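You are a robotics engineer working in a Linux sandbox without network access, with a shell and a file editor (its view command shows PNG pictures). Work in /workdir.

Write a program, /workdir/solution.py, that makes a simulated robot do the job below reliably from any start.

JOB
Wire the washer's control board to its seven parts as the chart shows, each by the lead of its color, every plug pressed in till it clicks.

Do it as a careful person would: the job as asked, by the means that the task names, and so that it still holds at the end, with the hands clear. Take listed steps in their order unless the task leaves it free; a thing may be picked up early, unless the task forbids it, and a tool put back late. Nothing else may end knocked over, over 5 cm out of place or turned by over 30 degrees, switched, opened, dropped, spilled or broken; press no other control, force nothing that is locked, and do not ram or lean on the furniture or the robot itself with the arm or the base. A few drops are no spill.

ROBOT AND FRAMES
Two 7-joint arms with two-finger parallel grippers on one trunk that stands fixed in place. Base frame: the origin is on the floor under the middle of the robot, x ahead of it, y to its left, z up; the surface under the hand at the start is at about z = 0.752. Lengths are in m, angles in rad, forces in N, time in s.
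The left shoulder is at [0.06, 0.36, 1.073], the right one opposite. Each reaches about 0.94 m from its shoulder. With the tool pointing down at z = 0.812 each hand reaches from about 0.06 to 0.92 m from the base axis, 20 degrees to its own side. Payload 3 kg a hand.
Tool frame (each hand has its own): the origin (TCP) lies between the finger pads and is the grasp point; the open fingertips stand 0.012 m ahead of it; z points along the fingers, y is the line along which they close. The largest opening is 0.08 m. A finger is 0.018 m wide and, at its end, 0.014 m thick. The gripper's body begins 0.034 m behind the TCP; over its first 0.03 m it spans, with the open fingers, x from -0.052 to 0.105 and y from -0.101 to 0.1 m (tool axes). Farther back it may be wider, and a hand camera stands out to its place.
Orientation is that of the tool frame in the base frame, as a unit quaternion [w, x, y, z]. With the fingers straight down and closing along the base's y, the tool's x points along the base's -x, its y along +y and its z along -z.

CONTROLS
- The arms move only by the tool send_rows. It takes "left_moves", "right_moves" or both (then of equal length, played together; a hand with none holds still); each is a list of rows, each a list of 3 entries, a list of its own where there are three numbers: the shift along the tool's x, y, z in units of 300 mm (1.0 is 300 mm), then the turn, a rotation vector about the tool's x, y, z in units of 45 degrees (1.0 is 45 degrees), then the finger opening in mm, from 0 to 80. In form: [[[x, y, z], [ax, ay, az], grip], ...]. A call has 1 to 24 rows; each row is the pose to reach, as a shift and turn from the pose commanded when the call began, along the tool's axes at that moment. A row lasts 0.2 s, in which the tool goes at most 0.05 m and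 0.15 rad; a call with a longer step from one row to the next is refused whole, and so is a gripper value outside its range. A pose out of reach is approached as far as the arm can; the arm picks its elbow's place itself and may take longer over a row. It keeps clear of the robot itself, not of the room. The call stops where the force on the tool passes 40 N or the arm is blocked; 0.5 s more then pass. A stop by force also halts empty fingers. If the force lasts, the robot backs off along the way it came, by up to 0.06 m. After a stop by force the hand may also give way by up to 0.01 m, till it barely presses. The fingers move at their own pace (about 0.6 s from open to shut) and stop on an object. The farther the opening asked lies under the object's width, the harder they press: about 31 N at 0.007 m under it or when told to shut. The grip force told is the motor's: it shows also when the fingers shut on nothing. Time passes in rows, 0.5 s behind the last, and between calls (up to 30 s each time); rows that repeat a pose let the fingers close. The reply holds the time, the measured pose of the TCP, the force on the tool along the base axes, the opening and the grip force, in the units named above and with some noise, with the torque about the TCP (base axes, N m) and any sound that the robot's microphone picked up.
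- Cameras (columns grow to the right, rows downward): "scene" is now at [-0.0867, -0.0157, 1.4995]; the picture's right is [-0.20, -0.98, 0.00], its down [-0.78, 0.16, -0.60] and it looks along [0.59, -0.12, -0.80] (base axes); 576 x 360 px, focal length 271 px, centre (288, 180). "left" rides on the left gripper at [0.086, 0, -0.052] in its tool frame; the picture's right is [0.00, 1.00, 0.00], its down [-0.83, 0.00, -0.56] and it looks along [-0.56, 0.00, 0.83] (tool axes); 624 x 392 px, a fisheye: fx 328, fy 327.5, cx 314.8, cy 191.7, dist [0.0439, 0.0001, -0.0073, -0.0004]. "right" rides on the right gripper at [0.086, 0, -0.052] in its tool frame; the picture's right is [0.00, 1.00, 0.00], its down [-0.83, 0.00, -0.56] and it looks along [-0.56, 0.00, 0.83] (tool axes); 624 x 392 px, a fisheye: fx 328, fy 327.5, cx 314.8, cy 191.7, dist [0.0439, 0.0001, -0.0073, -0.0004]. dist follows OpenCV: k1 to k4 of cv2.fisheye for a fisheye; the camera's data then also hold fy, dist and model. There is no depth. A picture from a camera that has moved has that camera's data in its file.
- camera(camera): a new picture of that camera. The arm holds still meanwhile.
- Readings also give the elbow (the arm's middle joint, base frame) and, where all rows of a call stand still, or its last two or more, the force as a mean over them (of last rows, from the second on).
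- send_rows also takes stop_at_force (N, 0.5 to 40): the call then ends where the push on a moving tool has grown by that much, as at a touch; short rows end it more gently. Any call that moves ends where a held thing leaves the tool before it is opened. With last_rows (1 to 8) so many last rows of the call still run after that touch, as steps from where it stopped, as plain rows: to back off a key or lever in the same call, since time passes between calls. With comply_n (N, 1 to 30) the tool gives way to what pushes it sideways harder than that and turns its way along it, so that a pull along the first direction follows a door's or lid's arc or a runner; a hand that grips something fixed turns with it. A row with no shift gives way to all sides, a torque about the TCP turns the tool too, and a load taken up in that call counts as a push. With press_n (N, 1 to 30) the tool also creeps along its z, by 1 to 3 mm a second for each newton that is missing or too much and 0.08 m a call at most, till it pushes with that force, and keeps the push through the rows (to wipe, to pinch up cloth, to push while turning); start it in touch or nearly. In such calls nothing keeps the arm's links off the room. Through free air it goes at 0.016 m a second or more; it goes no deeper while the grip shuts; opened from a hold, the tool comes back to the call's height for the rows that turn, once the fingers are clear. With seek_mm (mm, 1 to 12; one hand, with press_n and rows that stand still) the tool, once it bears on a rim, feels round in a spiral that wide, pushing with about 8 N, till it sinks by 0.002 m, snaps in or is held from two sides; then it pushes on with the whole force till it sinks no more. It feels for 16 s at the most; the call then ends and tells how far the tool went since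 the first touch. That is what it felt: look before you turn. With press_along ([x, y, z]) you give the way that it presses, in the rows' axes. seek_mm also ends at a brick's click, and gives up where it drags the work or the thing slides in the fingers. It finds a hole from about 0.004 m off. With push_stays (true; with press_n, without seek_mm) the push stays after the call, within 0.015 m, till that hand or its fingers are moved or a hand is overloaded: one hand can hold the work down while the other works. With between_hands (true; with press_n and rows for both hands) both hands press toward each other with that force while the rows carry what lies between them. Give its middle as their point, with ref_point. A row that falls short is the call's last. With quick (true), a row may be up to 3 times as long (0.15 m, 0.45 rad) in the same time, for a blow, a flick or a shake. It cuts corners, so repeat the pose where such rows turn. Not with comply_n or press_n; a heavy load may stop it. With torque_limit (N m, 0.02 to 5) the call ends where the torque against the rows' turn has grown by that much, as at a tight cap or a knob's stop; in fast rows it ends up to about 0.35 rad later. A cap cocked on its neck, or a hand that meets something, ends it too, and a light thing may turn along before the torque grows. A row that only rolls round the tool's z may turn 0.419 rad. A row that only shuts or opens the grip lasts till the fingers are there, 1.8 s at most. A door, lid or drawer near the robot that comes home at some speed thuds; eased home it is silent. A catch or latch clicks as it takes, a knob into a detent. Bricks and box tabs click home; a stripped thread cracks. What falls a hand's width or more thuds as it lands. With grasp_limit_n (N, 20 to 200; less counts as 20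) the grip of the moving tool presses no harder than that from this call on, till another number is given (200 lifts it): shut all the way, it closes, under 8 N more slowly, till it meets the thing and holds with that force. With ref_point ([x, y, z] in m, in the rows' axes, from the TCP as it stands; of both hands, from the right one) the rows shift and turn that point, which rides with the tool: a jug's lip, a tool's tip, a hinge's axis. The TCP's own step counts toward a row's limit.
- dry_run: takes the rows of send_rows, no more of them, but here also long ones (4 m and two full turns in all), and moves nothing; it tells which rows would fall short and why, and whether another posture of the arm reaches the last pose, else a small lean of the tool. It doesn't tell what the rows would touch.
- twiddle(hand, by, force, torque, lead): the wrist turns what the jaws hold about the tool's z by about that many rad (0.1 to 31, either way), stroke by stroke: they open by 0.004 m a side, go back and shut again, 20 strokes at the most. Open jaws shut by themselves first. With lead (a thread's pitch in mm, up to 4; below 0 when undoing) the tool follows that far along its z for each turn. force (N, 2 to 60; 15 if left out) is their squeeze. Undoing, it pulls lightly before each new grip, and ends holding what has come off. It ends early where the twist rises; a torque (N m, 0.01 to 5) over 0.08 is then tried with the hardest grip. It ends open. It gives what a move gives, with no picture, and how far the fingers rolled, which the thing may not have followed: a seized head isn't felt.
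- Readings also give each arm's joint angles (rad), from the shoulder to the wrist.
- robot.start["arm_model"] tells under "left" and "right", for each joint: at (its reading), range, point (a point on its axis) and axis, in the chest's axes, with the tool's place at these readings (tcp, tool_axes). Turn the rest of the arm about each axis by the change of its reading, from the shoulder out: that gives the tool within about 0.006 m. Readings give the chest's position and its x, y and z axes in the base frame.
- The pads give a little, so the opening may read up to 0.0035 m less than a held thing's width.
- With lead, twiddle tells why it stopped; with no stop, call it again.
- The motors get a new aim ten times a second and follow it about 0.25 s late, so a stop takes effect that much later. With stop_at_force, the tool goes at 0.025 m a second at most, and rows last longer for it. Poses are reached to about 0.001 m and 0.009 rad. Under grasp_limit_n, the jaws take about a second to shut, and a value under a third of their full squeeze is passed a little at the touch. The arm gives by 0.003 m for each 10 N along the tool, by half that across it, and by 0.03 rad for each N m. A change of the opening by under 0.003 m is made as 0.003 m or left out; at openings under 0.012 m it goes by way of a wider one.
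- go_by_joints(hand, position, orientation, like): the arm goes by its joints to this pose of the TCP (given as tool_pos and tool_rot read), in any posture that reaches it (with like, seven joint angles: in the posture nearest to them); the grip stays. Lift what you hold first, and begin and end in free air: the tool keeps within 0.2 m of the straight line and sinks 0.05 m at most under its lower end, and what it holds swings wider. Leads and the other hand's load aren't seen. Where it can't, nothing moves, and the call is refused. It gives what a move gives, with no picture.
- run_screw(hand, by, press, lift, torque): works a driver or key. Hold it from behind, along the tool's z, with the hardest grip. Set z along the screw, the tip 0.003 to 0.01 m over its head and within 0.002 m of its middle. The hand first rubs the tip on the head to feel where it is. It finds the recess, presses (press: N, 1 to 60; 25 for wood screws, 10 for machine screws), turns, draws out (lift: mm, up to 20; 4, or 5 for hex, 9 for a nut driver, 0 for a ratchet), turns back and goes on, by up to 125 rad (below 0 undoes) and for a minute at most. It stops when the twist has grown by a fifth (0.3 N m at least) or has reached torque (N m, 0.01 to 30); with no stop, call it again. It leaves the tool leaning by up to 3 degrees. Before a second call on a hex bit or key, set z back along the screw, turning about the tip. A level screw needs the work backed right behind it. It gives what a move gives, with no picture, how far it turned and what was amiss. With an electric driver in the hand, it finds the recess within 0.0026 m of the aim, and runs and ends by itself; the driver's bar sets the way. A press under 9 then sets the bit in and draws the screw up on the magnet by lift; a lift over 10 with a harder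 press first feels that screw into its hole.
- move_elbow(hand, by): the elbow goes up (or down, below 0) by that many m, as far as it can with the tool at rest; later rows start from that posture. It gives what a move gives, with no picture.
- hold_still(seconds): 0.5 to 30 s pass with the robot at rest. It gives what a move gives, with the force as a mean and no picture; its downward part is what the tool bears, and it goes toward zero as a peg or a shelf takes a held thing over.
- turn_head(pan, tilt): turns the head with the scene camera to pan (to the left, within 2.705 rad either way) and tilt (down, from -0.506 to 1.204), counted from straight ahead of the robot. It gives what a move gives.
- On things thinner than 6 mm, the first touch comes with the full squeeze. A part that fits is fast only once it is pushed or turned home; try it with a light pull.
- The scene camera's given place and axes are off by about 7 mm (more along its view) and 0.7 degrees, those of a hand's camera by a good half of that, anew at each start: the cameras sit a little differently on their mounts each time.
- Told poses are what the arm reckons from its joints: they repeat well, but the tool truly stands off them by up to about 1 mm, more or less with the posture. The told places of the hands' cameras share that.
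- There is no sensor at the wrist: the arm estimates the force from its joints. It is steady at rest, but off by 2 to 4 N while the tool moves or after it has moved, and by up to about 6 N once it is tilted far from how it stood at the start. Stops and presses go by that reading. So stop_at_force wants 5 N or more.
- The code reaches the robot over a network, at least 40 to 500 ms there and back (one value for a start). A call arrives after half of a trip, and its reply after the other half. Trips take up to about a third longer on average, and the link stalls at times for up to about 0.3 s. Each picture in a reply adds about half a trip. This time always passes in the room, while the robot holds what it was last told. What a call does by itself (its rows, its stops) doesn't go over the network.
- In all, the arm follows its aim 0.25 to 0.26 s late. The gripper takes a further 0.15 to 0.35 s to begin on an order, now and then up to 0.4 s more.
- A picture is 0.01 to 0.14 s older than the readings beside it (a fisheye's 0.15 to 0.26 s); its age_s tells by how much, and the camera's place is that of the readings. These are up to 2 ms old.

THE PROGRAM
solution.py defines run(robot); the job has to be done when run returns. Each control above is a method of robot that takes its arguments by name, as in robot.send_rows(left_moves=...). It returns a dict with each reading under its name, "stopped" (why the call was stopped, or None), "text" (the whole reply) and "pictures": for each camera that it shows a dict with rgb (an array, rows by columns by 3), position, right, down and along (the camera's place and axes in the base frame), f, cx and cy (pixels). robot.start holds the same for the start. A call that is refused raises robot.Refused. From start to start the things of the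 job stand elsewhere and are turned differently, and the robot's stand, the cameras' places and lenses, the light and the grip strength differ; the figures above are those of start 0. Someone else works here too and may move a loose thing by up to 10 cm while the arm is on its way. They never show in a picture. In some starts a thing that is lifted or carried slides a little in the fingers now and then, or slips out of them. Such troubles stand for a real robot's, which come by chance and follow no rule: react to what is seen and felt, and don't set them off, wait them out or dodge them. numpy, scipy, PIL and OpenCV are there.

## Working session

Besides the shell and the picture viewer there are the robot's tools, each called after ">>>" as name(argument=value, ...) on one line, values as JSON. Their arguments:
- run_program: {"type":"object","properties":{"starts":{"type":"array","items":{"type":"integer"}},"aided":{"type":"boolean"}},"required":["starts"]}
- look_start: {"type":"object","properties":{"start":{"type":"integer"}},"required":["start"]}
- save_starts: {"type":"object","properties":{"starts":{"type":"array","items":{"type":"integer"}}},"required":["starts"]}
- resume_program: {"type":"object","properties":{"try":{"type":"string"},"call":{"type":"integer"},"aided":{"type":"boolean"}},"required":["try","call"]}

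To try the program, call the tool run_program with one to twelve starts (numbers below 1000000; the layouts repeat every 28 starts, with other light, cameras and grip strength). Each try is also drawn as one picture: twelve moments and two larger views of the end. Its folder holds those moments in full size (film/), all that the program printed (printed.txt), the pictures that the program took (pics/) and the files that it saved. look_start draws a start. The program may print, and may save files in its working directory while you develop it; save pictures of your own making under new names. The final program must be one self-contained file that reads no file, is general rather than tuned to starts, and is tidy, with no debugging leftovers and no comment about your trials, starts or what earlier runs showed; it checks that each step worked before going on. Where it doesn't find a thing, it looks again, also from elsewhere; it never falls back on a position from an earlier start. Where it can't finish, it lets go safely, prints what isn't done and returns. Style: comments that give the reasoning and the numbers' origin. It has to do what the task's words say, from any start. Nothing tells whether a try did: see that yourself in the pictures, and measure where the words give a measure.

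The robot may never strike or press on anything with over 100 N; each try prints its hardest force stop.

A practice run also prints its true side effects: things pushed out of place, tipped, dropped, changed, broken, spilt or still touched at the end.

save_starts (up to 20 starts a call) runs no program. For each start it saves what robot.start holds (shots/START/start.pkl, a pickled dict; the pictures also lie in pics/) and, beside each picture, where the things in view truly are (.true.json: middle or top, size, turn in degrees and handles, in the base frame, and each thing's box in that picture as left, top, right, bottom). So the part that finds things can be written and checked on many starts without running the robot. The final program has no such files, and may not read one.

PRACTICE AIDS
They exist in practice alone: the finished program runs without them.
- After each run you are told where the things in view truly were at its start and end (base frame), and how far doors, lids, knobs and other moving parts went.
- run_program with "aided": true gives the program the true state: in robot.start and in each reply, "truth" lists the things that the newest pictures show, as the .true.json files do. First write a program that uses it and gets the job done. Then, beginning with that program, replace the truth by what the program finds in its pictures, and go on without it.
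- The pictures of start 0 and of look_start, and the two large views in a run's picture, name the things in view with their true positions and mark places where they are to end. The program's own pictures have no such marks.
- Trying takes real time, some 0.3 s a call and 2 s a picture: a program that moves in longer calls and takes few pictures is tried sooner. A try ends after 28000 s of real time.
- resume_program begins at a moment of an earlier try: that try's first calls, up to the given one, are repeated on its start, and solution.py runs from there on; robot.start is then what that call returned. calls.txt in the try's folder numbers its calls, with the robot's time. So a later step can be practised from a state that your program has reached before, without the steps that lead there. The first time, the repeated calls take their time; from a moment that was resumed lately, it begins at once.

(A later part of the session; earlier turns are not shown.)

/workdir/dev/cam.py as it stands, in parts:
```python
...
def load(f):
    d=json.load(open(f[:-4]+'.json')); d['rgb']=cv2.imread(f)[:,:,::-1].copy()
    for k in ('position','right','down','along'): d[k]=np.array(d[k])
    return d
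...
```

```bash
cd /workdir && cat src/62_table.py src/64_hands.py
```

```text
    # ------------------------------------------------------------------------ off the table

    def on_bare_table(self, point):
        """The table's edge is 0.16 m before the board, and the chart's stand is 0.4 m wide."""
        u, v, _ = self.panel.local(point)
        x, y, _ = self.chart.local(point)
        return u > -0.15 and not on_plate(u, v) and not (-0.04 < x < 0.4 and abs(y) < 0.2)

    def look_down(self, hand, target, distance):
        """From as steeply above as the arm reaches: 0.55 m from the shoulder it must begin to lean."""
        far = np.linalg.norm(target[:2] - [0.06, SIDE[hand] * 0.36])
        return self.rig.view(hand, target, distance, self.panel.yaw, np.clip(-25 + 150 * (far - 0.55), -25, 15))

    def lying_near(self, hand, u, v):
        """The plugs of the loose leads that lie round (u, v), as (cost, colour, parameters), the
        best first. Cheap are those that drag nothing along and have room for the fingers."""
        target, span = self.panel.world([u, v, 0]), np.arange(-0.34, 0.34, 0.001)
        picture = self.look_down(hand, target, 0.42)
        found = {}
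        for colour in self.loose_leads():
            ends = [values for values in lying_plugs(picture, colour, target[0] + span, target[1] + span)
                    if self.on_bare_table(np.r_[values[:2], TABLE_Z])][:2]
            if ends:
                found[colour] = np.array(ends)
        outline = np.array([[0, y, z] for y in (-0.008, 0.008) for z in np.linspace(-BODY_LENGTH, NOSE_LENGTH, 6)])
        plate = level_grid(span[::5], span[::5], 0.0)
        taken = np.concatenate([lying(end[None]).first().point(outline) for ends in found.values() for end in ends]
                               + [self.panel.world(plate[on_plate(plate[..., 0], plate[..., 1])])])
        choices = []
        for colour, ends in found.items():
            tangled = [0] * len(ends)
            if len(found) > 1:          # a lead lies in a U whose middle is 85 mm behind its plugs
                plugs = lying(ends)
                picture = self.look_down(hand, (plugs.place - 0.085 * plugs.axes[..., 2]).mean(0), 0.24)
                tangled = tangles(picture, colour, ends, set(found) - {colour})
            for values, tangle in zip(ends, tangled):
                # The open fingers take up 27 mm to each side and, at a slant, 19 mm along the body.
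                _, y, z = lying(values[None]).first().inverse().point(taken).T
                crowding = ramp(np.minimum(0.029 - abs(y), 0.021 - abs(z + 0.016))[abs(y) > 0.009].max(), 0, 0.006)
                choices.append((tangle + 1.5 * crowding + 2 * self.tries[colour] * self.random.random(), colour, values))
        return sorted(choices, key=lambda choice: choice[0])

    def plan_grasp(self, hand, choices):
        """The best plug with a way to take it: (colour, parameters, the tool's pose in the plug's
        frame, held as for gripped()), or None. The slanted grip is the one that can be straightened;
        any other costs a change of hands. A lean about the plug's axis gains reach."""
        ways = [(0.1 * (lean != 0), lean, 45, 0) for lean in (0, 12, -12)]
        ways += [(0.7 + abs(slant - 90) / 200 + abs(lean) / 100, lean, slant, flip)
                 for lean in (0, 14, -14) for slant in (90, 65, 112) for flip in (0, np.pi)]
        plans = [(cost + way[0], colour, values, way[1:]) for cost, colour, values in choices for way in ways]
        for _, colour, values, (lean, slant, flip) in sorted(plans, key=lambda plan: plan[0]):
            held = in_hand(slant, 0.0075 + abs(lean) / 5000)        # keeps the lower fingertip off the table
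            hold = spun(hand_for(Pose(np.zeros(3), turn(rad(lean) * Z)), held), flip * Z)
            grasp = lying(values[None]).first() @ hold
            if self.has_room(grasp) and self.rig.reaches(hand, [grasp.shifted(Z * 0.15), grasp]):
                return colour, values, hold, held if slant == 45 else None
        return None

    def take(self, hand, colour, values, hold):
        """Grips a lying plug after a close look at it."""
        rig = self.rig
        grasp = lying(values[None]).first() @ hold
        rig.grip[hand] = 44
        rig.move(**{hand: [grasp.shifted(Z * 0.15), grasp.shifted(Z * 0.055)]})
        picture = rig.look(hand)
        plug, score, _ = fit_plug([(picture, likeness(picture, colour))], lying, values, np.array([0.003, 0.003, 0.1]))
        if score < 0.45:
            raise Trouble("the plug is no longer where it was")
        grasp = plug @ hold
        rig.grip[hand] = 23
        rig.move(**{hand: [grasp.shifted(Z * 0.04), grasp.shifted(Z * 0.022)]})
        if rig.lower(hand, grasp, 8) > 0.005:
            rig.set_grip(hand, 56)          # a finger that stands on a neighbour drags it aside
            raise Trouble("something lies in the fingers' way")
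        if not self.shut_on_body(hand):
            rig.set_grip(hand, 40)
            raise Trouble("the fingers did not close on the plug alone")

    def pick(self, hand, colour, values, hold, held):
        """Takes a lying plug and lifts its lead clear of the others."""
        rig = self.rig
        self.tries[colour] += 1
        self.take(hand, colour, values, hold)
        self.held[hand] = held
        # A cable that lay across this one ends up on the shoulder of the hanging plug, on the side
        # where its nose was. So the plug is lifted just off the table where the U's bend was, and
        # carried on that way, out from under it; but never toward the table's near edge.
        start = rig.pose(hand).place
        out = unit(np.array([max(-np.cos(values[2]), 0), -np.sin(values[2]), 0]))
        upright = attitude(SIDE[hand] * 60, -15)

        def over(by, height, axes=upright):
            return rig.arms[hand].within_reach(Pose(np.r_[(start + by * out)[:2], TABLE_Z + height], axes))

        rig.move(0.025, **{hand: [over(0.05, 0.14, rig.pose(hand).axes), over(0.09, 0.25), over(0.09, 0.355)]})
        rig.move(0.02, **{hand: [over(0.2, 0.36)]})
        rig.move(0.03, **{hand: [over(0.12, 0.46)]})

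    def lay_down(self, hand):
        """Lays the hanging lead out on the table, from beside the panel outward, and lets it go."""
        rig, side = self.rig, SIDE[hand]
        u = min(self.random.uniform(0, 0.15), 0.62 - self.panel.origin[0])
        axes = attitude(-side * 90, -20)
        path = [Pose(self.panel.world([u, side * v, height]), axes) for v, height in ((0.33, 0.42), (0.31, 0.3), (0.4, 0.16), (0.48, 0.05))]
        rig.move(0.025, **{hand: path})
        rig.lower(hand, path[-1].shifted(-0.025 * Z), 8)
        self.release(hand, 50)
        rig.move(**{hand: [path[-1].shifted(0.08 * Z)]})

    def grasp_cable(self, hand, cable, others):
        """A pose for gripping a cable where it runs level and alone, or None."""
        ways = []
        for point in self.random.permutation(cable)[:200]:
            near = np.linalg.norm(cable - point, axis=1)
            middle = cable[near < 0.008].mean(0)
            spreads, axes = np.linalg.eigh(np.cov(np.r_[cable[near < 0.02], [point]][:, :2].T))
            # 40 mm of a cable spread by 11 mm along it and 1 mm across; lettering is shorter and wider.
            if spreads[1] < 0.008 ** 2 or spreads[0] > 0.002 ** 2:
                continue
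            gap = np.linalg.norm((others - middle)[:, :2], axis=1).min(initial=0.03)
            heading = np.degrees(np.arctan2(axes[1, 1], axes[0, 1]))
            for askew in (0, 20, -20, 40, -40):
                ways += [(-100 * gap + abs(askew) / 40 + self.random.random(), Pose(middle + 0.009 * Z, attitude(heading + askew + flip, pitch)))
                         for flip in (0, 180) for pitch in (0, -15)]
        for _, grasp in [way for way in sorted(ways, key=lambda way: way[0]) if self.has_room(way[1], 0.004)][:40]:
            if self.rig.reaches(hand, [grasp.shifted(Z * 0.15), grasp]):
                return grasp.shifted(-0.004 * Z)
        return None

    def fetch(self, hand, colour, anywhere):
        """Moves a lead that has fallen onto the panel (or lies anywhere with its plugs out of reach)
        to the bare table, by its cable. Tells whether it tried."""
        rig, side = self.rig, SIDE[hand]
        rig.grip[hand] = 80
        target = self.panel.world([0.07, side * (0.25 if anywhere and self.tries["fetch", colour] % 2 else 0.1), 0.02])
        pictures = [rig.view(hand, target, 0.33, yaw, pitch) for yaw, pitch in ((0, -25), (70, -10), (-70, -10))]
        cables = {c: cable_points(pictures, c, self.panel.origin[2] + np.arange(0, 0.11, 0.0015)) for c in COLOURS}
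        cable = cables.pop(colour)
        u, v, _ = self.panel.local(cable).T
        if not (anywhere or on_plate(u, v).sum() > 100):
            return False
        grasp = self.grasp_cable(hand, cable[(u > -0.16) & (u < 0.28)], np.concatenate(list(cables.values())))
        if grasp is None:
            return False
        self.tries["fetch", colour] += 1
        rig.grip[hand] = 20
        rig.move(**{hand: [grasp.shifted(Z * 0.15), grasp.shifted(Z * 0.03)]})
        rig.lower(hand, grasp, 6)
        rig.set_grip(hand, 0)
        try:
            # A cable is too thin to be felt between the pads; what counts is that it comes freely.
            if rig.lower(hand, rig.arms[hand].within_reach(grasp.shifted(Z * 0.3)), 6) < 0.02:
                self.lay_down(hand)
        finally:
            self.release(hand, 40)
        return True

    # ------------------------------------------------------------------------ between the hands

    def high_place(self, hand):
        """Where this hand's plug is worked on while the other end hangs free. Both arms reach
        every pose that is needed within these bounds."""
        x, y, _ = self.panel.origin
        return np.array([np.clip(x + 0.03, 0.48, 0.58), np.clip(y + SIDE[hand] * 0.24, -0.27, 0.27), 1.26])

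    def straighten(self, hand, colour, tip):
        """Takes the plug anew from behind, while the other hand holds its nose at tip."""
        rig, vise, side = self.rig, OTHER[hand], SIDE[hand]
        # The vise's fingertips stay 4 mm off the body, twice what the pictures may be off.
        plug = Pose(tip + side * (NOSE_LENGTH + 0.002) * Y, attitude(side * 90, -90))
        level = Pose(tip, attitude(-side * 90, -90))
        upright, back = spun(level, -side * rad(90) * Z), -side * Y
        rig.grip[vise] = 34
        rig.move(0.035, **{hand: [hand_for(plug, self.held[hand])], vise: [upright.shifted(0.2 * back)]})
        try:
            rig.move(**{vise: [upright.shifted(0.045 * back)]})
            tool, pictures = rig.pose(hand), [rig.look(camera) for camera in HANDS]
            _, _, self.held[hand] = fit_plug([(p, likeness(p, colour)) for p in pictures], lambda values: tool @ gripped(values),
                                             self.held[hand], np.array([0.004, 0.004, 0.2]), trust=0.01)
            rig.move(0.015, **{hand: [hand_for(plug, self.held[hand])], vise: [upright.shifted(0.02 * back)]})
            rig.move(0.015, **{vise: [upright]})
            rig.set_grip(vise, 0)
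            if not 0.006 < rig.width(vise) < 0.0145:
                raise Trouble("the nose was missed")
            rig.set_grip(hand, 32)
            # The width tells how the nose is rolled; its wide side has to end up along the tool's x.
            jaws = upright if rig.width(vise) > 0.009 else level
            rig.move(**{hand: [hand_for(plug, in_hand(0))], vise: [jaws]})
            self.held[hand] = in_hand(0)
            if not self.shut_on_body(hand):
                raise Trouble("the plug was missed in the vise")
            self.straight.add(hand)
        finally:
            rig.set_grip(hand, 0)
            rig.set_grip(vise, 34)
            rig.move(**{vise: [rig.pose(vise).shifted(0.02 * back), upright.shifted(0.045 * back), upright.shifted(0.16 * back)]})

    def grasp_in_air(self, hand, plug):
        """The handiest way to take a hanging plug, as (the pose before, the grasp, held)."""
        ways = []
        for slant in (52, 40):          # at more slant, the hand's camera would meet the vise
            for quarter in range(4):
                held, face = in_hand(slant, 0.003), spun(plug, quarter * rad(90) * Z)
                grasp = hand_for(face, held)
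                x, _, z = grasp.axes[2]         # the way the cable rises, in the tool frame
                if (z > -0.2 or x < z) and self.has_room(grasp):       # it passes the hand's back
                    cost = apart(grasp, Pose(grasp.place, attitude(-SIDE[hand] * 70, 52)))[1] + (slant < 50) / 2
                    ways.append((cost, grasp.shifted(0.05 * face.axes[:, 0]), grasp, held))
        for _, before, grasp, held in sorted(ways, key=lambda way: way[0]):
            if self.rig.reaches(hand, [before, grasp]):
                return before, grasp, held
        raise Trouble("the hanging plug cannot be reached")

    def catch(self, hand, colour):
        """Takes the plug that hangs from the other hand. Their backs face each other, so the cable
        will run between them in a plain arch, without a twist."""
        rig, other, side = self.rig, OTHER[hand], SIDE[hand]
        top = self.high_place(other)
        guess = top + [0, side * 0.02, -0.28]
        # A plug that was held before hangs askew from a kink; further tries turn it another way.
        facing = side * (90, 90, 20, -50, 150)[self.tries["catch", colour] % 5]
        self.tries["catch", colour] += 1
        rig.grip[hand] = 70
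        # Down first, then round: the other way the cable would wind round a finger.
        closing = rig.pose(other).axes[:, 1]
        yaw = np.degrees(np.arctan2(-closing[0], closing[1]))
        wait = Pose(guess + [-0.03, side * 0.26, 0.1], attitude(-side * 50, 40))
        rig.move(0.035, **{other: [Pose(top, attitude(yaw, 0)), Pose(top, attitude(facing, 0))], hand: [wait, wait]})
        views = [(p, likeness(p, colour)) for p in [rig.view(hand, guess, 0.2, -side * yaw, 45) for yaw in (50, 90)]]
        span = np.arange(-0.09, 0.091, 0.003)
        plug, score, values = loose_plug(views, guess + np.stack(np.meshgrid(span, span, span), -1).reshape(-1, 3))
        if score < 0.5:
            raise Trouble("no plug hangs there")
        before = self.grasp_in_air(hand, plug)[0]
        rig.move(**{hand: [before.shifted(0.04 * unit(before.place - plug.place)), before]})
        picture = rig.look(hand)
        plug, _, _ = fit_plug(views + [(picture, likeness(picture, colour))], loose, values, LOOSE_SPREAD)
        before, grasp, held = self.grasp_in_air(hand, plug)
        rig.grip[hand] = 44
        rig.move(0.02, **{hand: [before, grasp]})
        if not self.shut_on_body(hand):
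            rig.set_grip(hand, 44)
            rig.move(**{hand: [before]})
            raise Trouble("the hanging plug was missed")
        self.held[hand] = held

    def let_hang(self, hand):
        """Lowers this hand's plug till it nearly hangs from the other hand, and lets it go."""
        rig, other, side = self.rig, OTHER[hand], SIDE[hand]
        top, mine, theirs = self.high_place(other), attitude(-side * 90, 0), attitude(side * 90, 25)
        x, y, _ = (rig.pose(hand).place + rig.pose(other).place) / 2
        rig.move(0.03, **{hand: [Pose([x, y + side * 0.09, 1.1], mine), Pose(top + [0, side * 0.14, -0.2], mine)],
                          other: [Pose([x, y - side * 0.09, 1.1], theirs), Pose(top, theirs)]})
        self.release(hand, 50)
        rig.move(**{hand: [rig.pose(hand).shifted([0, side * 0.14, 0.04])]})
```

```bash
cd /workdir && cat src/66_plugging.py src/68_order.py; cat dev/debug.py dev/e12.py dev/mk.sh
```

```text
    # ------------------------------------------------------------------------ plugging in

    def socket_of(self, hand, colour):
        """The part goes to the arm on its side, since the other may not reach it."""
        board, part = self.wiring[colour]
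        return part if SIDE[hand] * (self.panel.sockets[part, 1] + 1e-6) > 0 else board

    def home(self, hand, socket):
        """The tool's pose with a straight plug seated. The cable leaves at the hand's back and keeps
        that bend, so the back is turned to the other row: then no cable falls over a socket."""
        poses = [hand_for(Pose(self.panel.sockets[socket], attitude(self.panel.yaw + yaw, 0)), in_hand(0)) for yaw in (0, 180)]
        return poses[socket >= 7 and self.clears_chart(poses[1])]

    def bring(self, hand, socket):
        """Carries a straight plug to over its socket."""
        rig, other, side = self.rig, OTHER[hand], SIDE[hand]
        home, now = self.home(hand, socket), rig.pose(hand)
        over, above = home.shifted(Z * 0.06), rig.arms[hand].within_reach(home.shifted(Z * 0.17))
        if apart(now, over)[0] < 0.06:
            return
        if other in self.held:
            # The other hand follows 0.18 m aside: the cable is 0.28 m long, and the hands need 0.13 m.
            wait = Pose(self.panel.world([0.075, SOCKETS[socket, 1] - side * 0.18, 0.18]), attitude(side * 90, 25))
            beside = Pose([now.place[0], now.place[1] - side * 0.18, 1.02], wait.axes)
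            rig.move(0.035, **{hand: [Pose(np.r_[now.place[:2], 1.1], now.axes), above, over],
                               other: [beside, wait.shifted(Z * 0.08), wait]})
        else:
            rig.park(other)
            # Down first, then round, with the cable hanging clear of the fingers.
            place = now.place + [0, -side * 0.03, -0.03]
            turning = [rig.arms[hand].within_reach(Pose(place, axes)) for axes in (attitude(side * 55, 0), home.axes)]
            rig.move(0.035, **{hand: turning + [above.shifted(Z * -0.05), over]})

    def press(self, hand, force, **options):
        """Presses down, and tells whether a plug clicked."""
        rows = {hand + "_moves": [[[0, 0, 0], [0, 0, 0], 0]] * 8}
        self.rig.call("send_rows", **rows, press_n=force, **options)
        return self.rig.heard("snap")

    def press_hard(self, hand):
        """The arm bends aside under load and jams the nose, so here the hand gives way sideways."""
        clicked = self.press(hand, 30, comply_n=2)
        self.press(hand, 1, comply_n=2)
        return clicked

    def withdraw(self, hand):
        """Lets a seated plug go; the fingers open just enough to pass it, as its neighbours stand close."""
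        self.release(hand, 26)
        now = self.rig.pose(hand)
        self.rig.move(0.02, **{hand: [now.shifted(Z * 0.05), self.rig.arms[hand].within_reach(now.shifted(Z * 0.14))]})

    def insert(self, hand, colour):
        rig, socket = self.rig, self.socket_of(hand, colour)
        home = self.home(hand, socket)
        self.bring(hand, socket)
        self.tries[socket] += 1
        rig.move(0.02, **{hand: [home.shifted(Z * (NOSE_LENGTH + 0.02))]})
        if self.tries[socket] % 2 == 0:
            # A cable may lie across the hole: the nose comes down 10 mm beside it and sweeps it off.
            aside = self.panel.axes @ [0.01 if socket >= 7 else -0.01, 0.01 if self.tries[socket] % 4 else -0.01, 0]
            rig.move(**{hand: [rig.pose(hand).shifted(aside)]})
            rig.lower(hand, home.shifted(aside + Z * (NOSE_LENGTH - 0.004)), 6)
            mouth = Pose(np.r_[home.place[:2], rig.pose(hand).place[2] + 0.002], home.axes)
            rig.move(0.005, **{hand: [mouth.shifted(aside), mouth.shifted(-0.4 * aside), mouth]})
        # Push fits take up to 25 N. Where the nose is held up over the mouth, something lies there.
        clicked = rig.lower(hand, home, 6, enough=NOSE_LENGTH) < NOSE_LENGTH + 0.004 and self.press(hand, 27, seek_mm=4)
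        if not clicked and rig.pose(hand).place[2] - home.place[2] < NOSE_LENGTH - 0.003:
            clicked = self.press_hard(hand)
        if not clicked:
            rig.play({hand: rig.pose(hand).shifted(Z * 0.03)}, 0.01)
            if self.tries[socket] % 2 == 0:
                self.straight.discard(hand)
            raise Trouble("the plug did not click")
        self.seated.add(socket)
        self.withdraw(hand)

    def grip_seated(self, hand, socket):
        """Grips the plug in a socket from above, and tells whether there was one."""
        rig, grasp = self.rig, self.home(hand, socket)
        rig.park(*HANDS)
        rig.grip[hand] = 28
        rig.move(**{hand: [rig.arms[hand].within_reach(grasp.shifted(Z * 0.2)), grasp.shifted(Z * 0.05)]})
        if rig.lower(hand, grasp, 10) > 0.004:
            raise Trouble("something lies in the fingers' way")
        if self.shut_on_body(hand):
            return True
        self.withdraw(hand)
        return False

    def unplug(self, hand, colour):
        """Draws a lead out again whose other end got loose: hanging, that end can be caught."""
        rig, socket = self.rig, self.socket_of(hand, colour)
        if not self.grip_seated(hand, socket):
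            self.inspect()
            raise Trouble("the seated plug was missed")
        popped, grasp = rig.popped, rig.pose(hand)
        rig.play({hand: grasp.shifted(Z * 0.025)}, 0.004)
        rig.popped = popped         # this one was meant
        if rig.pose(hand).place[2] - grasp.place[2] < NOSE_LENGTH:
            self.withdraw(hand)
            self.doubtful.add(socket)
            raise Trouble("the plug does not come out")
        self.held[hand] = in_hand(0)
        self.seated.discard(socket)
        rig.move(0.02, **{hand: [rig.arms[hand].within_reach(grasp.shifted(Z * 0.38))]})

    def inspect(self):
        """Looks whether the plugs that clicked are still in their sockets, and feels for those in
        doubt, pressing them once more."""
        rig, pictures = self.rig, []
        if rig.popped:
            self.doubtful, rig.popped = set(self.seated), False
        for hand in HANDS:
            rig.park(OTHER[hand])
            rig.grip[hand] = 80
            pictures.append(rig.view(hand, self.panel.world([0.11, SIDE[hand] * 0.06, 0.05]), 0.3, self.panel.yaw, -15))
        for colour in COLOURS:
            for hand in HANDS:
                socket = self.socket_of(hand, colour)
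                plug = Pose(self.panel.sockets[[socket]], [attitude(self.panel.yaw, 0)])
                # An empty socket scores up to 0.1, a plug with cables across it 0.3 or more.
                seen = max(outline_score([(p, likeness(p, colour))], plug, 0.003)[0] for p in pictures) > 0.22
                if socket in self.seated and (socket in self.doubtful or not seen):
                    self.doubtful.add(socket)
                    with suppress(Trouble):
                        if self.grip_seated(hand, socket):
                            self.press_hard(hand)
                            self.withdraw(hand)
                        else:
                            self.seated.discard(socket)
                        self.doubtful.discard(socket)
        rig.park(*HANDS)

    # ------------------------------------------------------------------------ the order of work

    def advance(self, colour):
        """Does the next step on this lead, whatever became of the last; False when there is none."""
        rig = self.rig
        for hand in list(self.held):
            if rig.width(hand) < 0.006:         # the fingers have shut: the plug slipped out
                self.release(hand, 40)
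        holders = list(self.held)
        seated = [hand for hand in HANDS if self.socket_of(hand, colour) in self.seated]
        if not holders:
            if len(seated) != 1:
                return False
            self.unplug(seated[0], colour)
            return True
        hand, side = holders[0], SIDE[holders[0]]
        if hand in self.straight and (seated or len(holders) == 2):
            self.insert(hand, colour)
        elif len(holders) == 2:
            self.let_hang(hand)
        elif seated:
            # 0.22 m over the seated plug, the cable is still slack and the hands clear the panel.
            _, v, height = SOCKETS[self.socket_of(seated[0], colour)]
            tip = self.panel.world([0.075, v - side * 0.03, height + 0.22])
            holder = Pose(tip + side * 0.03 * Y, attitude(side * 90, -38))
            tip += rig.arms[hand].within_reach(holder).place - holder.place
            if rig.pose(hand).axes[1, 2] * side > -0.4:         # not yet facing the other hand
                rig.move(**{OTHER[hand]: [Pose(tip + [-0.02, -side * 0.25, 0.04], attitude(0, 0))]})
                rig.move(0.035, **{hand: [rig.arms[hand].within_reach(Pose(tip + [0, side * 0.06, -0.02], attitude(0, 0)))]})
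            self.straighten(hand, colour, tip)
        elif hand in self.straight or self.held[hand] is None:
            self.catch(OTHER[hand], colour)
        else:
            self.straighten(hand, colour, self.high_place(hand))
        return True

    def step_back(self, colour):
        """Gives up one grip, so that the lead gets into a simpler state."""
        hand = next(iter(self.held))
        if len(self.held) == 2:
            self.let_hang(hand)
        elif self.seated & set(self.wiring[colour]):
            v = SOCKETS[list(self.wiring[colour]), 1].mean()
            self.rig.park(OTHER[hand])
            self.rig.play({hand: self.rig.arms[hand].within_reach(Pose(self.panel.world([0.075, v, 0.2]), attitude(0, 0)))})
            self.rig.lower(hand, self.rig.pose(hand).shifted(-0.11 * Z), 8)
            self.release(hand, 40)
        else:
            self.lay_down(hand)

    def wire(self, colour):
        """Works on a lead till both its ends are seated or neither is held, and empties the hands."""
        troubles = 0
        for _ in range(40):         # a lead takes five steps if all goes well
            try:
                if troubles >= 5 and self.held:
                    troubles = 0
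                    self.step_back(colour)
                elif self.must_stop() or not self.advance(colour):
                    break
            except Trouble:
                troubles += 1
                # Parking restores an arm's posture, but a hand that the cable ties has to stay.
                tied = len(self.held) == 2 or self.seated & set(self.wiring[colour])
                if troubles % 2 == 0:
                    self.rig.park(*[hand for hand in HANDS if not (tied and hand in self.held)])
        for _ in range(4):
            if self.held:
                with suppress(Trouble):
                    self.step_back(colour)
        for hand in list(self.held):
            self.release(hand, 40)
        self.rig.park(*HANDS)

    def must_stop(self):
        """After four times what the job takes, or where the room is narrower than reckoned."""
        return self.rig.reading["time"] > 5000 or self.rig.bumps > 8

    def open_leads(self):
        return [colour for colour in COLOURS if not self.seated >= set(self.wiring[colour])]

    def loose_leads(self):
        return [colour for colour in COLOURS if not self.seated & set(self.wiring[colour])]

    def retrieve(self, colour, anywhere):
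        """Lets either hand fetch a lead that is still loose."""
        for hand in HANDS[::-1 if self.tries["fetch", colour] % 4 > 1 else 1]:
            if colour in self.loose_leads() and not self.must_stop():
                tried = False
                with suppress(Trouble):
                    tried = self.fetch(hand, colour, anywhere)
                self.rig.park(hand)
                if tried:
                    return

    def wire_side(self, hand, u, v):
        """Wires the leads that this hand finds round (u, v)."""
        for _ in range(10):
            if not self.loose_leads() or self.must_stop():
                break
            plan = self.plan_grasp(hand, self.lying_near(hand, u, v))
            if not plan:
                break
            with suppress(Trouble):
                self.pick(hand, *plan)
            if self.held:
                self.wire(plan[0])
                self.retrieve(plan[0], anywhere=False)
            self.rig.park(hand)
        self.rig.park(hand)

    def wire_all(self):
        """The leads lie to both sides of the panel; later rounds look from nearer and farther too."""
        for u, v in ((0.08, 0.33), (0.0, 0.2), (0.15, 0.45)) * 2:
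            for hand in HANDS:
                self.wire_side(hand, u, SIDE[hand] * v)
            self.inspect()
            for colour in self.open_leads():
                self.wire(colour)
                self.retrieve(colour, anywhere=True)
            if self.must_stop() or not (self.open_leads() or self.doubtful):
                return


def run(robot):
    job = Job(robot)
    try:
        job.survey()
        job.wire_all()
    except Trouble as trouble:
        print("Stopped:", trouble)
    if job.wiring is None:
        print("Not done: no lead is plugged in.")
    elif job.open_leads():
        print("Not done: these leads are not plugged in at both ends:", ", ".join(job.open_leads()))
    elif job.doubtful:
        print("Not sure that every plug still sits fast.")
    else:
        print("All seven leads are plugged in.")

# ---- debug hooks (development builds only)
import time as _time, pickle as _pickle
_log=open('log.txt','w'); _T=[0.0]; _N=[0]; _fits=[]; _K={'left':0,'right':0}
np.set_printoptions(precision=4,suppress=True,linewidth=200)
def note(*a): print(f'{_T[0]:6.1f} #{_N[0]}',*a,file=_log,flush=True)
_call=Rig.call
def _c(self,control,**k):
    try: r=_call(self,control,**k)
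    except Trouble as t: note('   REFUSED',t); raise
    _T[0]=r['time']; _N[0]+=1
    f={h:np.round(r[h+'_wrist_force']) for h in HANDS}
    low=min(r[h+'_elbow'][2] for h in HANDS)
    if low<0.9: note('   ELBOW',r['left_elbow'],r['right_elbow'])
    if 'leant' in r['text']: note('   LEANT',control,r['text'][r['text'].index('leant')-40:][:200])
    if control=='go_by_joints':
        h=k['hand']; note('   swing',h,'off',np.round(1000*np.linalg.norm(np.array(r[h+'_tool_pos'])-k['position']),1),'dq',np.round(np.abs(np.array(r[h+'_joint angles'])-k['like']).max(),2),r['stopped'])
    elif r['stopped'] or r.get('heard') or control!='send_rows' or 'press_n' in k or max(np.linalg.norm(v) for v in f.values())>12:
        note('  ',control,[x[0] for x in k if x[-5:]=='moves'],'stopped:',str(r['stopped']).split('; the commanded')[0].replace('the force on the tool changed by as much as was asked','TOUCH').replace('it sank and bears again, or is held from two sides','SANK'),'heard:',r.get('heard'),f['left'],f['right'],[l for l in r['text'].split('\n') if not l.startswith(('left_','right_','chest','head','time','heard','stopped','left joint','right joint'))])
    return r
Rig.call=_c
_look=Rig.look; _reach=Rig.reaches
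_pics=[]
def _l(self,hand):
    import sys
    p=_look(self,hand); _N[0]+=1; _K[hand]+=1; p.name=f'{hand}{_K[hand]}'; p.cal=(self.mount[hand],self.white[hand])
    f=sys._getframe(1)
    while f.f_code.co_name in('view','look_down','<listcomp>'): f=f.f_back
    _pics.append((p.name,f.f_code.co_name,_C[0],_N[0],p.cal,{h:(self.pose(h).place,self.pose(h).axes) for h in HANDS})); _pickle.dump(_pics,open('pics.pkl','wb'))
    return p
Rig.look=_l
_sg=Rig.set_grip
def _s(self,hand,o):
    _sg(self,hand,o)
    if o==0: note('   shut',hand,round(self.width(hand)*1000,1))
Rig.set_grip=_s
_fit=fit_plug
def fit_plug(views,poses,start,spread,*a,**k):
    P,sc,v=_fit(views,poses,start,spread,*a,**k)
    import sys; who=sys._getframe(1).f_code.co_name
    if who=='<genexpr>': who=sys._getframe(2).f_code.co_name
    if who not in('lying_plugs','<listcomp>','loose_plug'):
        note('   fit',who,[getattr(w[0],'name','') for w in views],round(sc,2),'start',np.round(start,4),'->',np.round(v,4))
        _fits.append(dict(who=who,views=[(w[0].name,w[0].cal) for w in views],place=P.place,axes=P.axes,score=sc,values=v,start=start,colour=_C[0]))
        _pickle.dump(_fits,open('fits.pkl','wb'))
    return P,sc,v
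_C=[None]
def _wrap(name):
    f=getattr(Job,name)
    def g(self,*a,**k):
        note(name,*[x for x in a if isinstance(x,(str,int,np.ndarray))])
        for x in a:
            if isinstance(x,str) and x in COLOURS: _C[0]=x
        try: return f(self,*a,**k)
        except Trouble as t: note(' TROUBLE in',name,':',t); raise
    setattr(Job,name,g)
for _n in ('survey','take','pick','let_hang','lay_down','step_back','shed','straighten','catch','insert','unplug','wire','inspect','fetch','grip_seated'):
    if hasattr(Job,_n): _wrap(_n)
_cal=calibrate
def calibrate(*a):
    r=_cal(*a); note('calibrate',r and r[0].values); return r
_play=Rig.play
def _p(self,paths,*a,**k):
    r=_play(self,paths,*a,**k)
    if r:
        for h in paths: note('   play',h,'miss',np.round((self.pose(h).place-paths[h].place)*1000,1),np.round(turn_vector(self.pose(h).axes@paths[h].axes.T),3),*([] if 'as was asked' in r else [self.reading[h+'_wrist_force'],self.reading[h+'_joint angles'],r[:60]]))
    return r
Rig.play=_p
_la=Job.lying_near
def _la2(self,*a):
    r=_la(self,*a); note('lying',a[:3],[(round(float(c),2),n,np.round(v,3).tolist()) for c,n,v in r]); return r
Job.lying_near=_la2

_pg=Job.plan_grasp
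def _pg2(self,*a):
    n=_N[0]; r=_pg(self,*a); note('plan',r and (r[0],r[1],r[3]),'dry runs',_N[0]-n); return r
Job.plan_grasp=_pg2
_fp=find_panel
def find_panel(p):
    r=_fp(p); note('holes',round(float(r[1]),1)); return r
_sv=Job.survey
def _sv2(self):
    _sv(self); _pickle.dump(dict(panel=self.panel.values,chart=self.chart.values,wiring=self.wiring,mount=self.rig.mount,white=self.rig.white),open('survey.pkl','wb'))
Job.survey=_sv2
_lp=loose_plug
def loose_plug(views,places):
    P,sc,v=_lp(views,places); note('   fit loose',[getattr(w[0],'name','') for w in views],round(sc,2),np.round(v,4)); return P,sc,v
_call2=Rig.call; _Q=[]
def _c2(self,control,**k):
    import sys
    q0={h:self.reading[h+'_joint angles'] for h in HANDS}; p0={h:(self.pose(h).place,self.pose(h).axes) for h in HANDS}
    r=_call2(self,control,**k)
    f=sys._getframe(1); names=[]
    while f: names.append(f.f_code.co_name); f=f.f_back
    _Q.append(dict(n=_N[0],control=control,k=k,q0=q0,p0=p0,q1={h:r[h+'_joint angles'] for h in HANDS},elbow={h:r[h+'_elbow'] for h in HANDS},stopped=r['stopped'],who=[n for n in names if n[0]!='_' and n!='g'][:5],text=r['text'] if control!='send_rows' or 'short' in r['text'] else ''))
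    if len(_Q)%50==0: _pickle.dump(_Q,open('calls.pkl','wb'))
    return r
Rig.call=_c2

_br=Job.bring
def _br2(self,hand,socket):
    _br(self,hand,socket)
    if self.tries[socket]: self.rig.look(hand)
Job.bring=_br2
_run=run
def run(robot):
    _run(robot)
    _pickle.dump(_Q,open('calls.pkl','wb'))
    for c in ('scene',): robot.camera(camera=c)

_gc=Job.grasp_cable
def _gc2(self,hand,cable,others):
    g=_gc(self,hand,cable,others); note('   cable',len(cable),len(others),g and (self.panel.local(g.place),g.axes[:,1],g.axes[:,2])); return g
Job.grasp_cable=_gc2
# drop experiment: wires some leads, then lets leads fall over the panel
_pick=Job.pick; _D=[0]
def _pk(self,hand,*a):
    if _D[0]>=4: raise SystemExit
    _pick(self,hand,*a)
    if len(self.seated)==2 and _D[0]<4:
        _D[0]+=1; r=np.random.default_rng(int(self.rig.reading['time']*10))
        self.rig.move(.03,**{hand:[Pose(self.panel.world([r.uniform(.03,.1),SIDE[hand]*r.uniform(-.05,.24),r.uniform(.42,.5)]),attitude(r.uniform(-40,60),0))]})
        note('DROP'); self.rig.set_grip(hand,40); self.rig.call('hold_still',seconds=1); self.rig.set_grip(hand,0)
Job.pick=_pk
Job.must_stop=lambda self:self.rig.reading['time']>1000
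_r3=run
def run(robot):
    with suppress(SystemExit): _r3(robot)
#!/bin/bash
# mk.sh [extra files]: concatenates src/* (and the extra dev files) into solution.py
cd /workdir; cat src/*.py "$@" > solution.py; python3 -m py_compile solution.py && rm -rf __pycache__ && wc -l solution.py
```

```bash
cd /workdir && cat dev/pics.py; cat dev/tr.sh; cat dev/runs.py; ls runs | tail -20; nproc; free -g; python3 - <<'E'
import pickle
for s in (52,9,4,7):
    P=pickle.load(open(f'runs/025_start{s}/pics.pkl','rb'))
    print(s,[(p[0],p[2],p[3]) for p in P if p[1]=='fetch'])
E
```

```text
# pics.py run cols scale name... ; name like right53 or right53:x0,y0,x1,y1 (after flipping)
import sys,glob,cv2,numpy as np
run,cols,sc=sys.argv[1],int(sys.argv[2]),float(sys.argv[3])
files={h:sorted(glob.glob(f'/workdir/runs/{run}/pics/*_{h}.png')) for h in ('left','right','scene')}
ims=[];box=None
for a in sys.argv[4:]:
    if ',' in a: box=[int(x) for x in a.split(',')]; continue
    if a=='all': box=None; continue
    h=a.rstrip('-0123456789'); im=cv2.imread(files[h][int(a[len(h):])])
    if h!='scene': im=im[::-1,::-1].copy()
    if box: im=im[box[1]:box[3],box[0]:box[2]]
    im=cv2.resize(im,None,fx=sc,fy=sc,interpolation=cv2.INTER_CUBIC if sc>=1 else cv2.INTER_AREA)
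    cv2.putText(im,a,(3,12),0,0.45,(255,0,255),1); ims.append(im)
H=max(i.shape[0] for i in ims);W=max(i.shape[1] for i in ims)
ims=[cv2.copyMakeBorder(i,0,H-i.shape[0],0,W-i.shape[1],0) for i in ims]
while len(ims)%cols: ims.append(np.zeros_like(ims[0]))
cv2.imwrite('/workdir/v/a.png',np.vstack([np.hstack(ims[i:i+cols]) for i in range(0,len(ims),cols)]))
#!/bin/bash
# tr.sh RUN [n]: troubles per start
for d in /workdir/runs/$1_start*; do echo "== ${d##*start}"; grep -E "TROUBLE|ELBOW|LEANT|REFUSED|thud|pop|stopped: [^N].*(force|block)|step_back|lay_down|unplug|let_hang|shed" $d/log.txt | grep -v "in pick" | sed -e 's/  */ /g' -e 's/TROUBLE in //' | cut -c1-${3:-130} | awk '{k=$0; sub(/^ *[0-9.]+ #[0-9]+ +/,"",k); if(k!=last) print; last=k}' | head -${2:-12}; done
exec(open('/workdir/dev/off.py').read())
def getrun(run):
    D=f'/workdir/runs/{run}/'; S=pickle.load(open(D+'survey.pkl','rb')); L=pickle.load(open(D+'pics.pkl','rb'))
    files={h:sorted(glob.glob(D+f'pics/*_{h}.png')) for h in HANDS}
    out=[]
    for name,who,colour,n,cal,poses in L:
        h=name.rstrip('0123456789')
        out.append(dict(name=name,hand=h,who=who,colour=colour,n=n,poses={k:Pose(*v) for k,v in poses.items()},pic=lambda h=h,name=name,cal=cal:Picture(raw(files[h][int(name[len(h):])]),*cal)))
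    return Panel(*S['panel']),S,out
def patch(p,point,size=200,px=200,label=''):
    uv=p.project(np.asarray(point,float)); im=cv2.getRectSubPix(p.data['rgb'][:,:,::-1].copy(),(px,px),tuple(uv.tolist()))[::-1,::-1]
    im=cv2.resize(im,(size,size),interpolation=cv2.INTER_AREA if size<px else cv2.INTER_CUBIC); cv2.putText(im,label,(2,11),0,.4,(255,0,255)); return im
020_start60
020_start64
020_start66
020_start67
020_start70
020_start750
021_start231
021_start52
022_start70
023_start4
023_start5
023_start52
023_start55
023_start7
023_start9
024_start5
025_start4
025_start52
025_start7
025_start9
2
               total        used        free      shared  buff/cache   available
Mem:               3           0           3           0           0           3
Swap:              0           0           0
52 [('left21', 'yellow', 180), ('left22', 'yellow', 182), ('left23', 'yellow', 184), ('left28', 'blue', 226), ('left29', 'blue', 228), ('left30', 'blue', 230), ('left35', 'blue', 271), ('left36', 'blue', 273), ('left37', 'blue', 275), ('left42', 'yellow', 331), ('left43', 'yellow', 333), ('left44', 'yellow', 335), ('right12', 'yellow', 340), ('right13', 'yellow', 342), ('right14', 'yellow', 347), ('left49', 'green', 398), ('left50', 'green', 400), ('left51', 'green', 402)]
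9 [('left22', 'yellow', 183), ('left23', 'yellow', 188), ('left24', 'yellow', 191), ('right12', 'yellow', 195), ('right13', 'yellow', 197), ('right14', 'yellow', 199), ('left30', 'green', 231), ('left31', 'green', 233), ('left32', 'green', 235), ('left37', 'blue', 283), ('left38', 'blue', 285), ('left39', 'blue', 287), ('right15', 'blue', 291), ('right16', 'blue', 293), ('right17', 'blue', 295), ('left44', 'yellow', 351), ('left45', 'yellow', 353), ('left46', 'yellow', 355)]
4 [('left22', 'orange', 188), ('left23', 'orange', 190), ('left24', 'orange', 192), ('left29', 'green', 251), ('left30', 'green', 253), ('left31', 'green', 255), ('left36', 'blue', 309), ('left37', 'blue', 311), ('left38', 'blue', 313), ('left43', 'blue', 364), ('left44', 'blue', 366), ('left45', 'blue', 368), ('right12', 'blue', 372), ('right13', 'blue', 374), ('right14', 'blue', 376)]
7 [('left22', 'green', 167), ('left23', 'green', 169), ('left24', 'green', 171), ('left30', 'blue', 221), ('left31', 'blue', 223), ('left32', 'blue', 225), ('left43', 'blue', 291), ('left44', 'blue', 293), ('left45', 'blue', 295), ('left51', 'green', 343), ('left52', 'green', 345), ('left53', 'green', 347)]
```

```bash
cd /workdir && python3 dev/pics.py 025_start52 3 0.8 left21 left28 left35 left42 left49 left-1 && cp v/a.png v/b.png && python3 dev/pics.py 025_start9 3 0.8 left22 right12 left30 left37 left44 left-1 && cp v/a.png v/c.png && python3 dev/pics.py 025_start4 3 0.8 left22 left29 left36 left43 right12 left-1
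```

```text
(no output)
```

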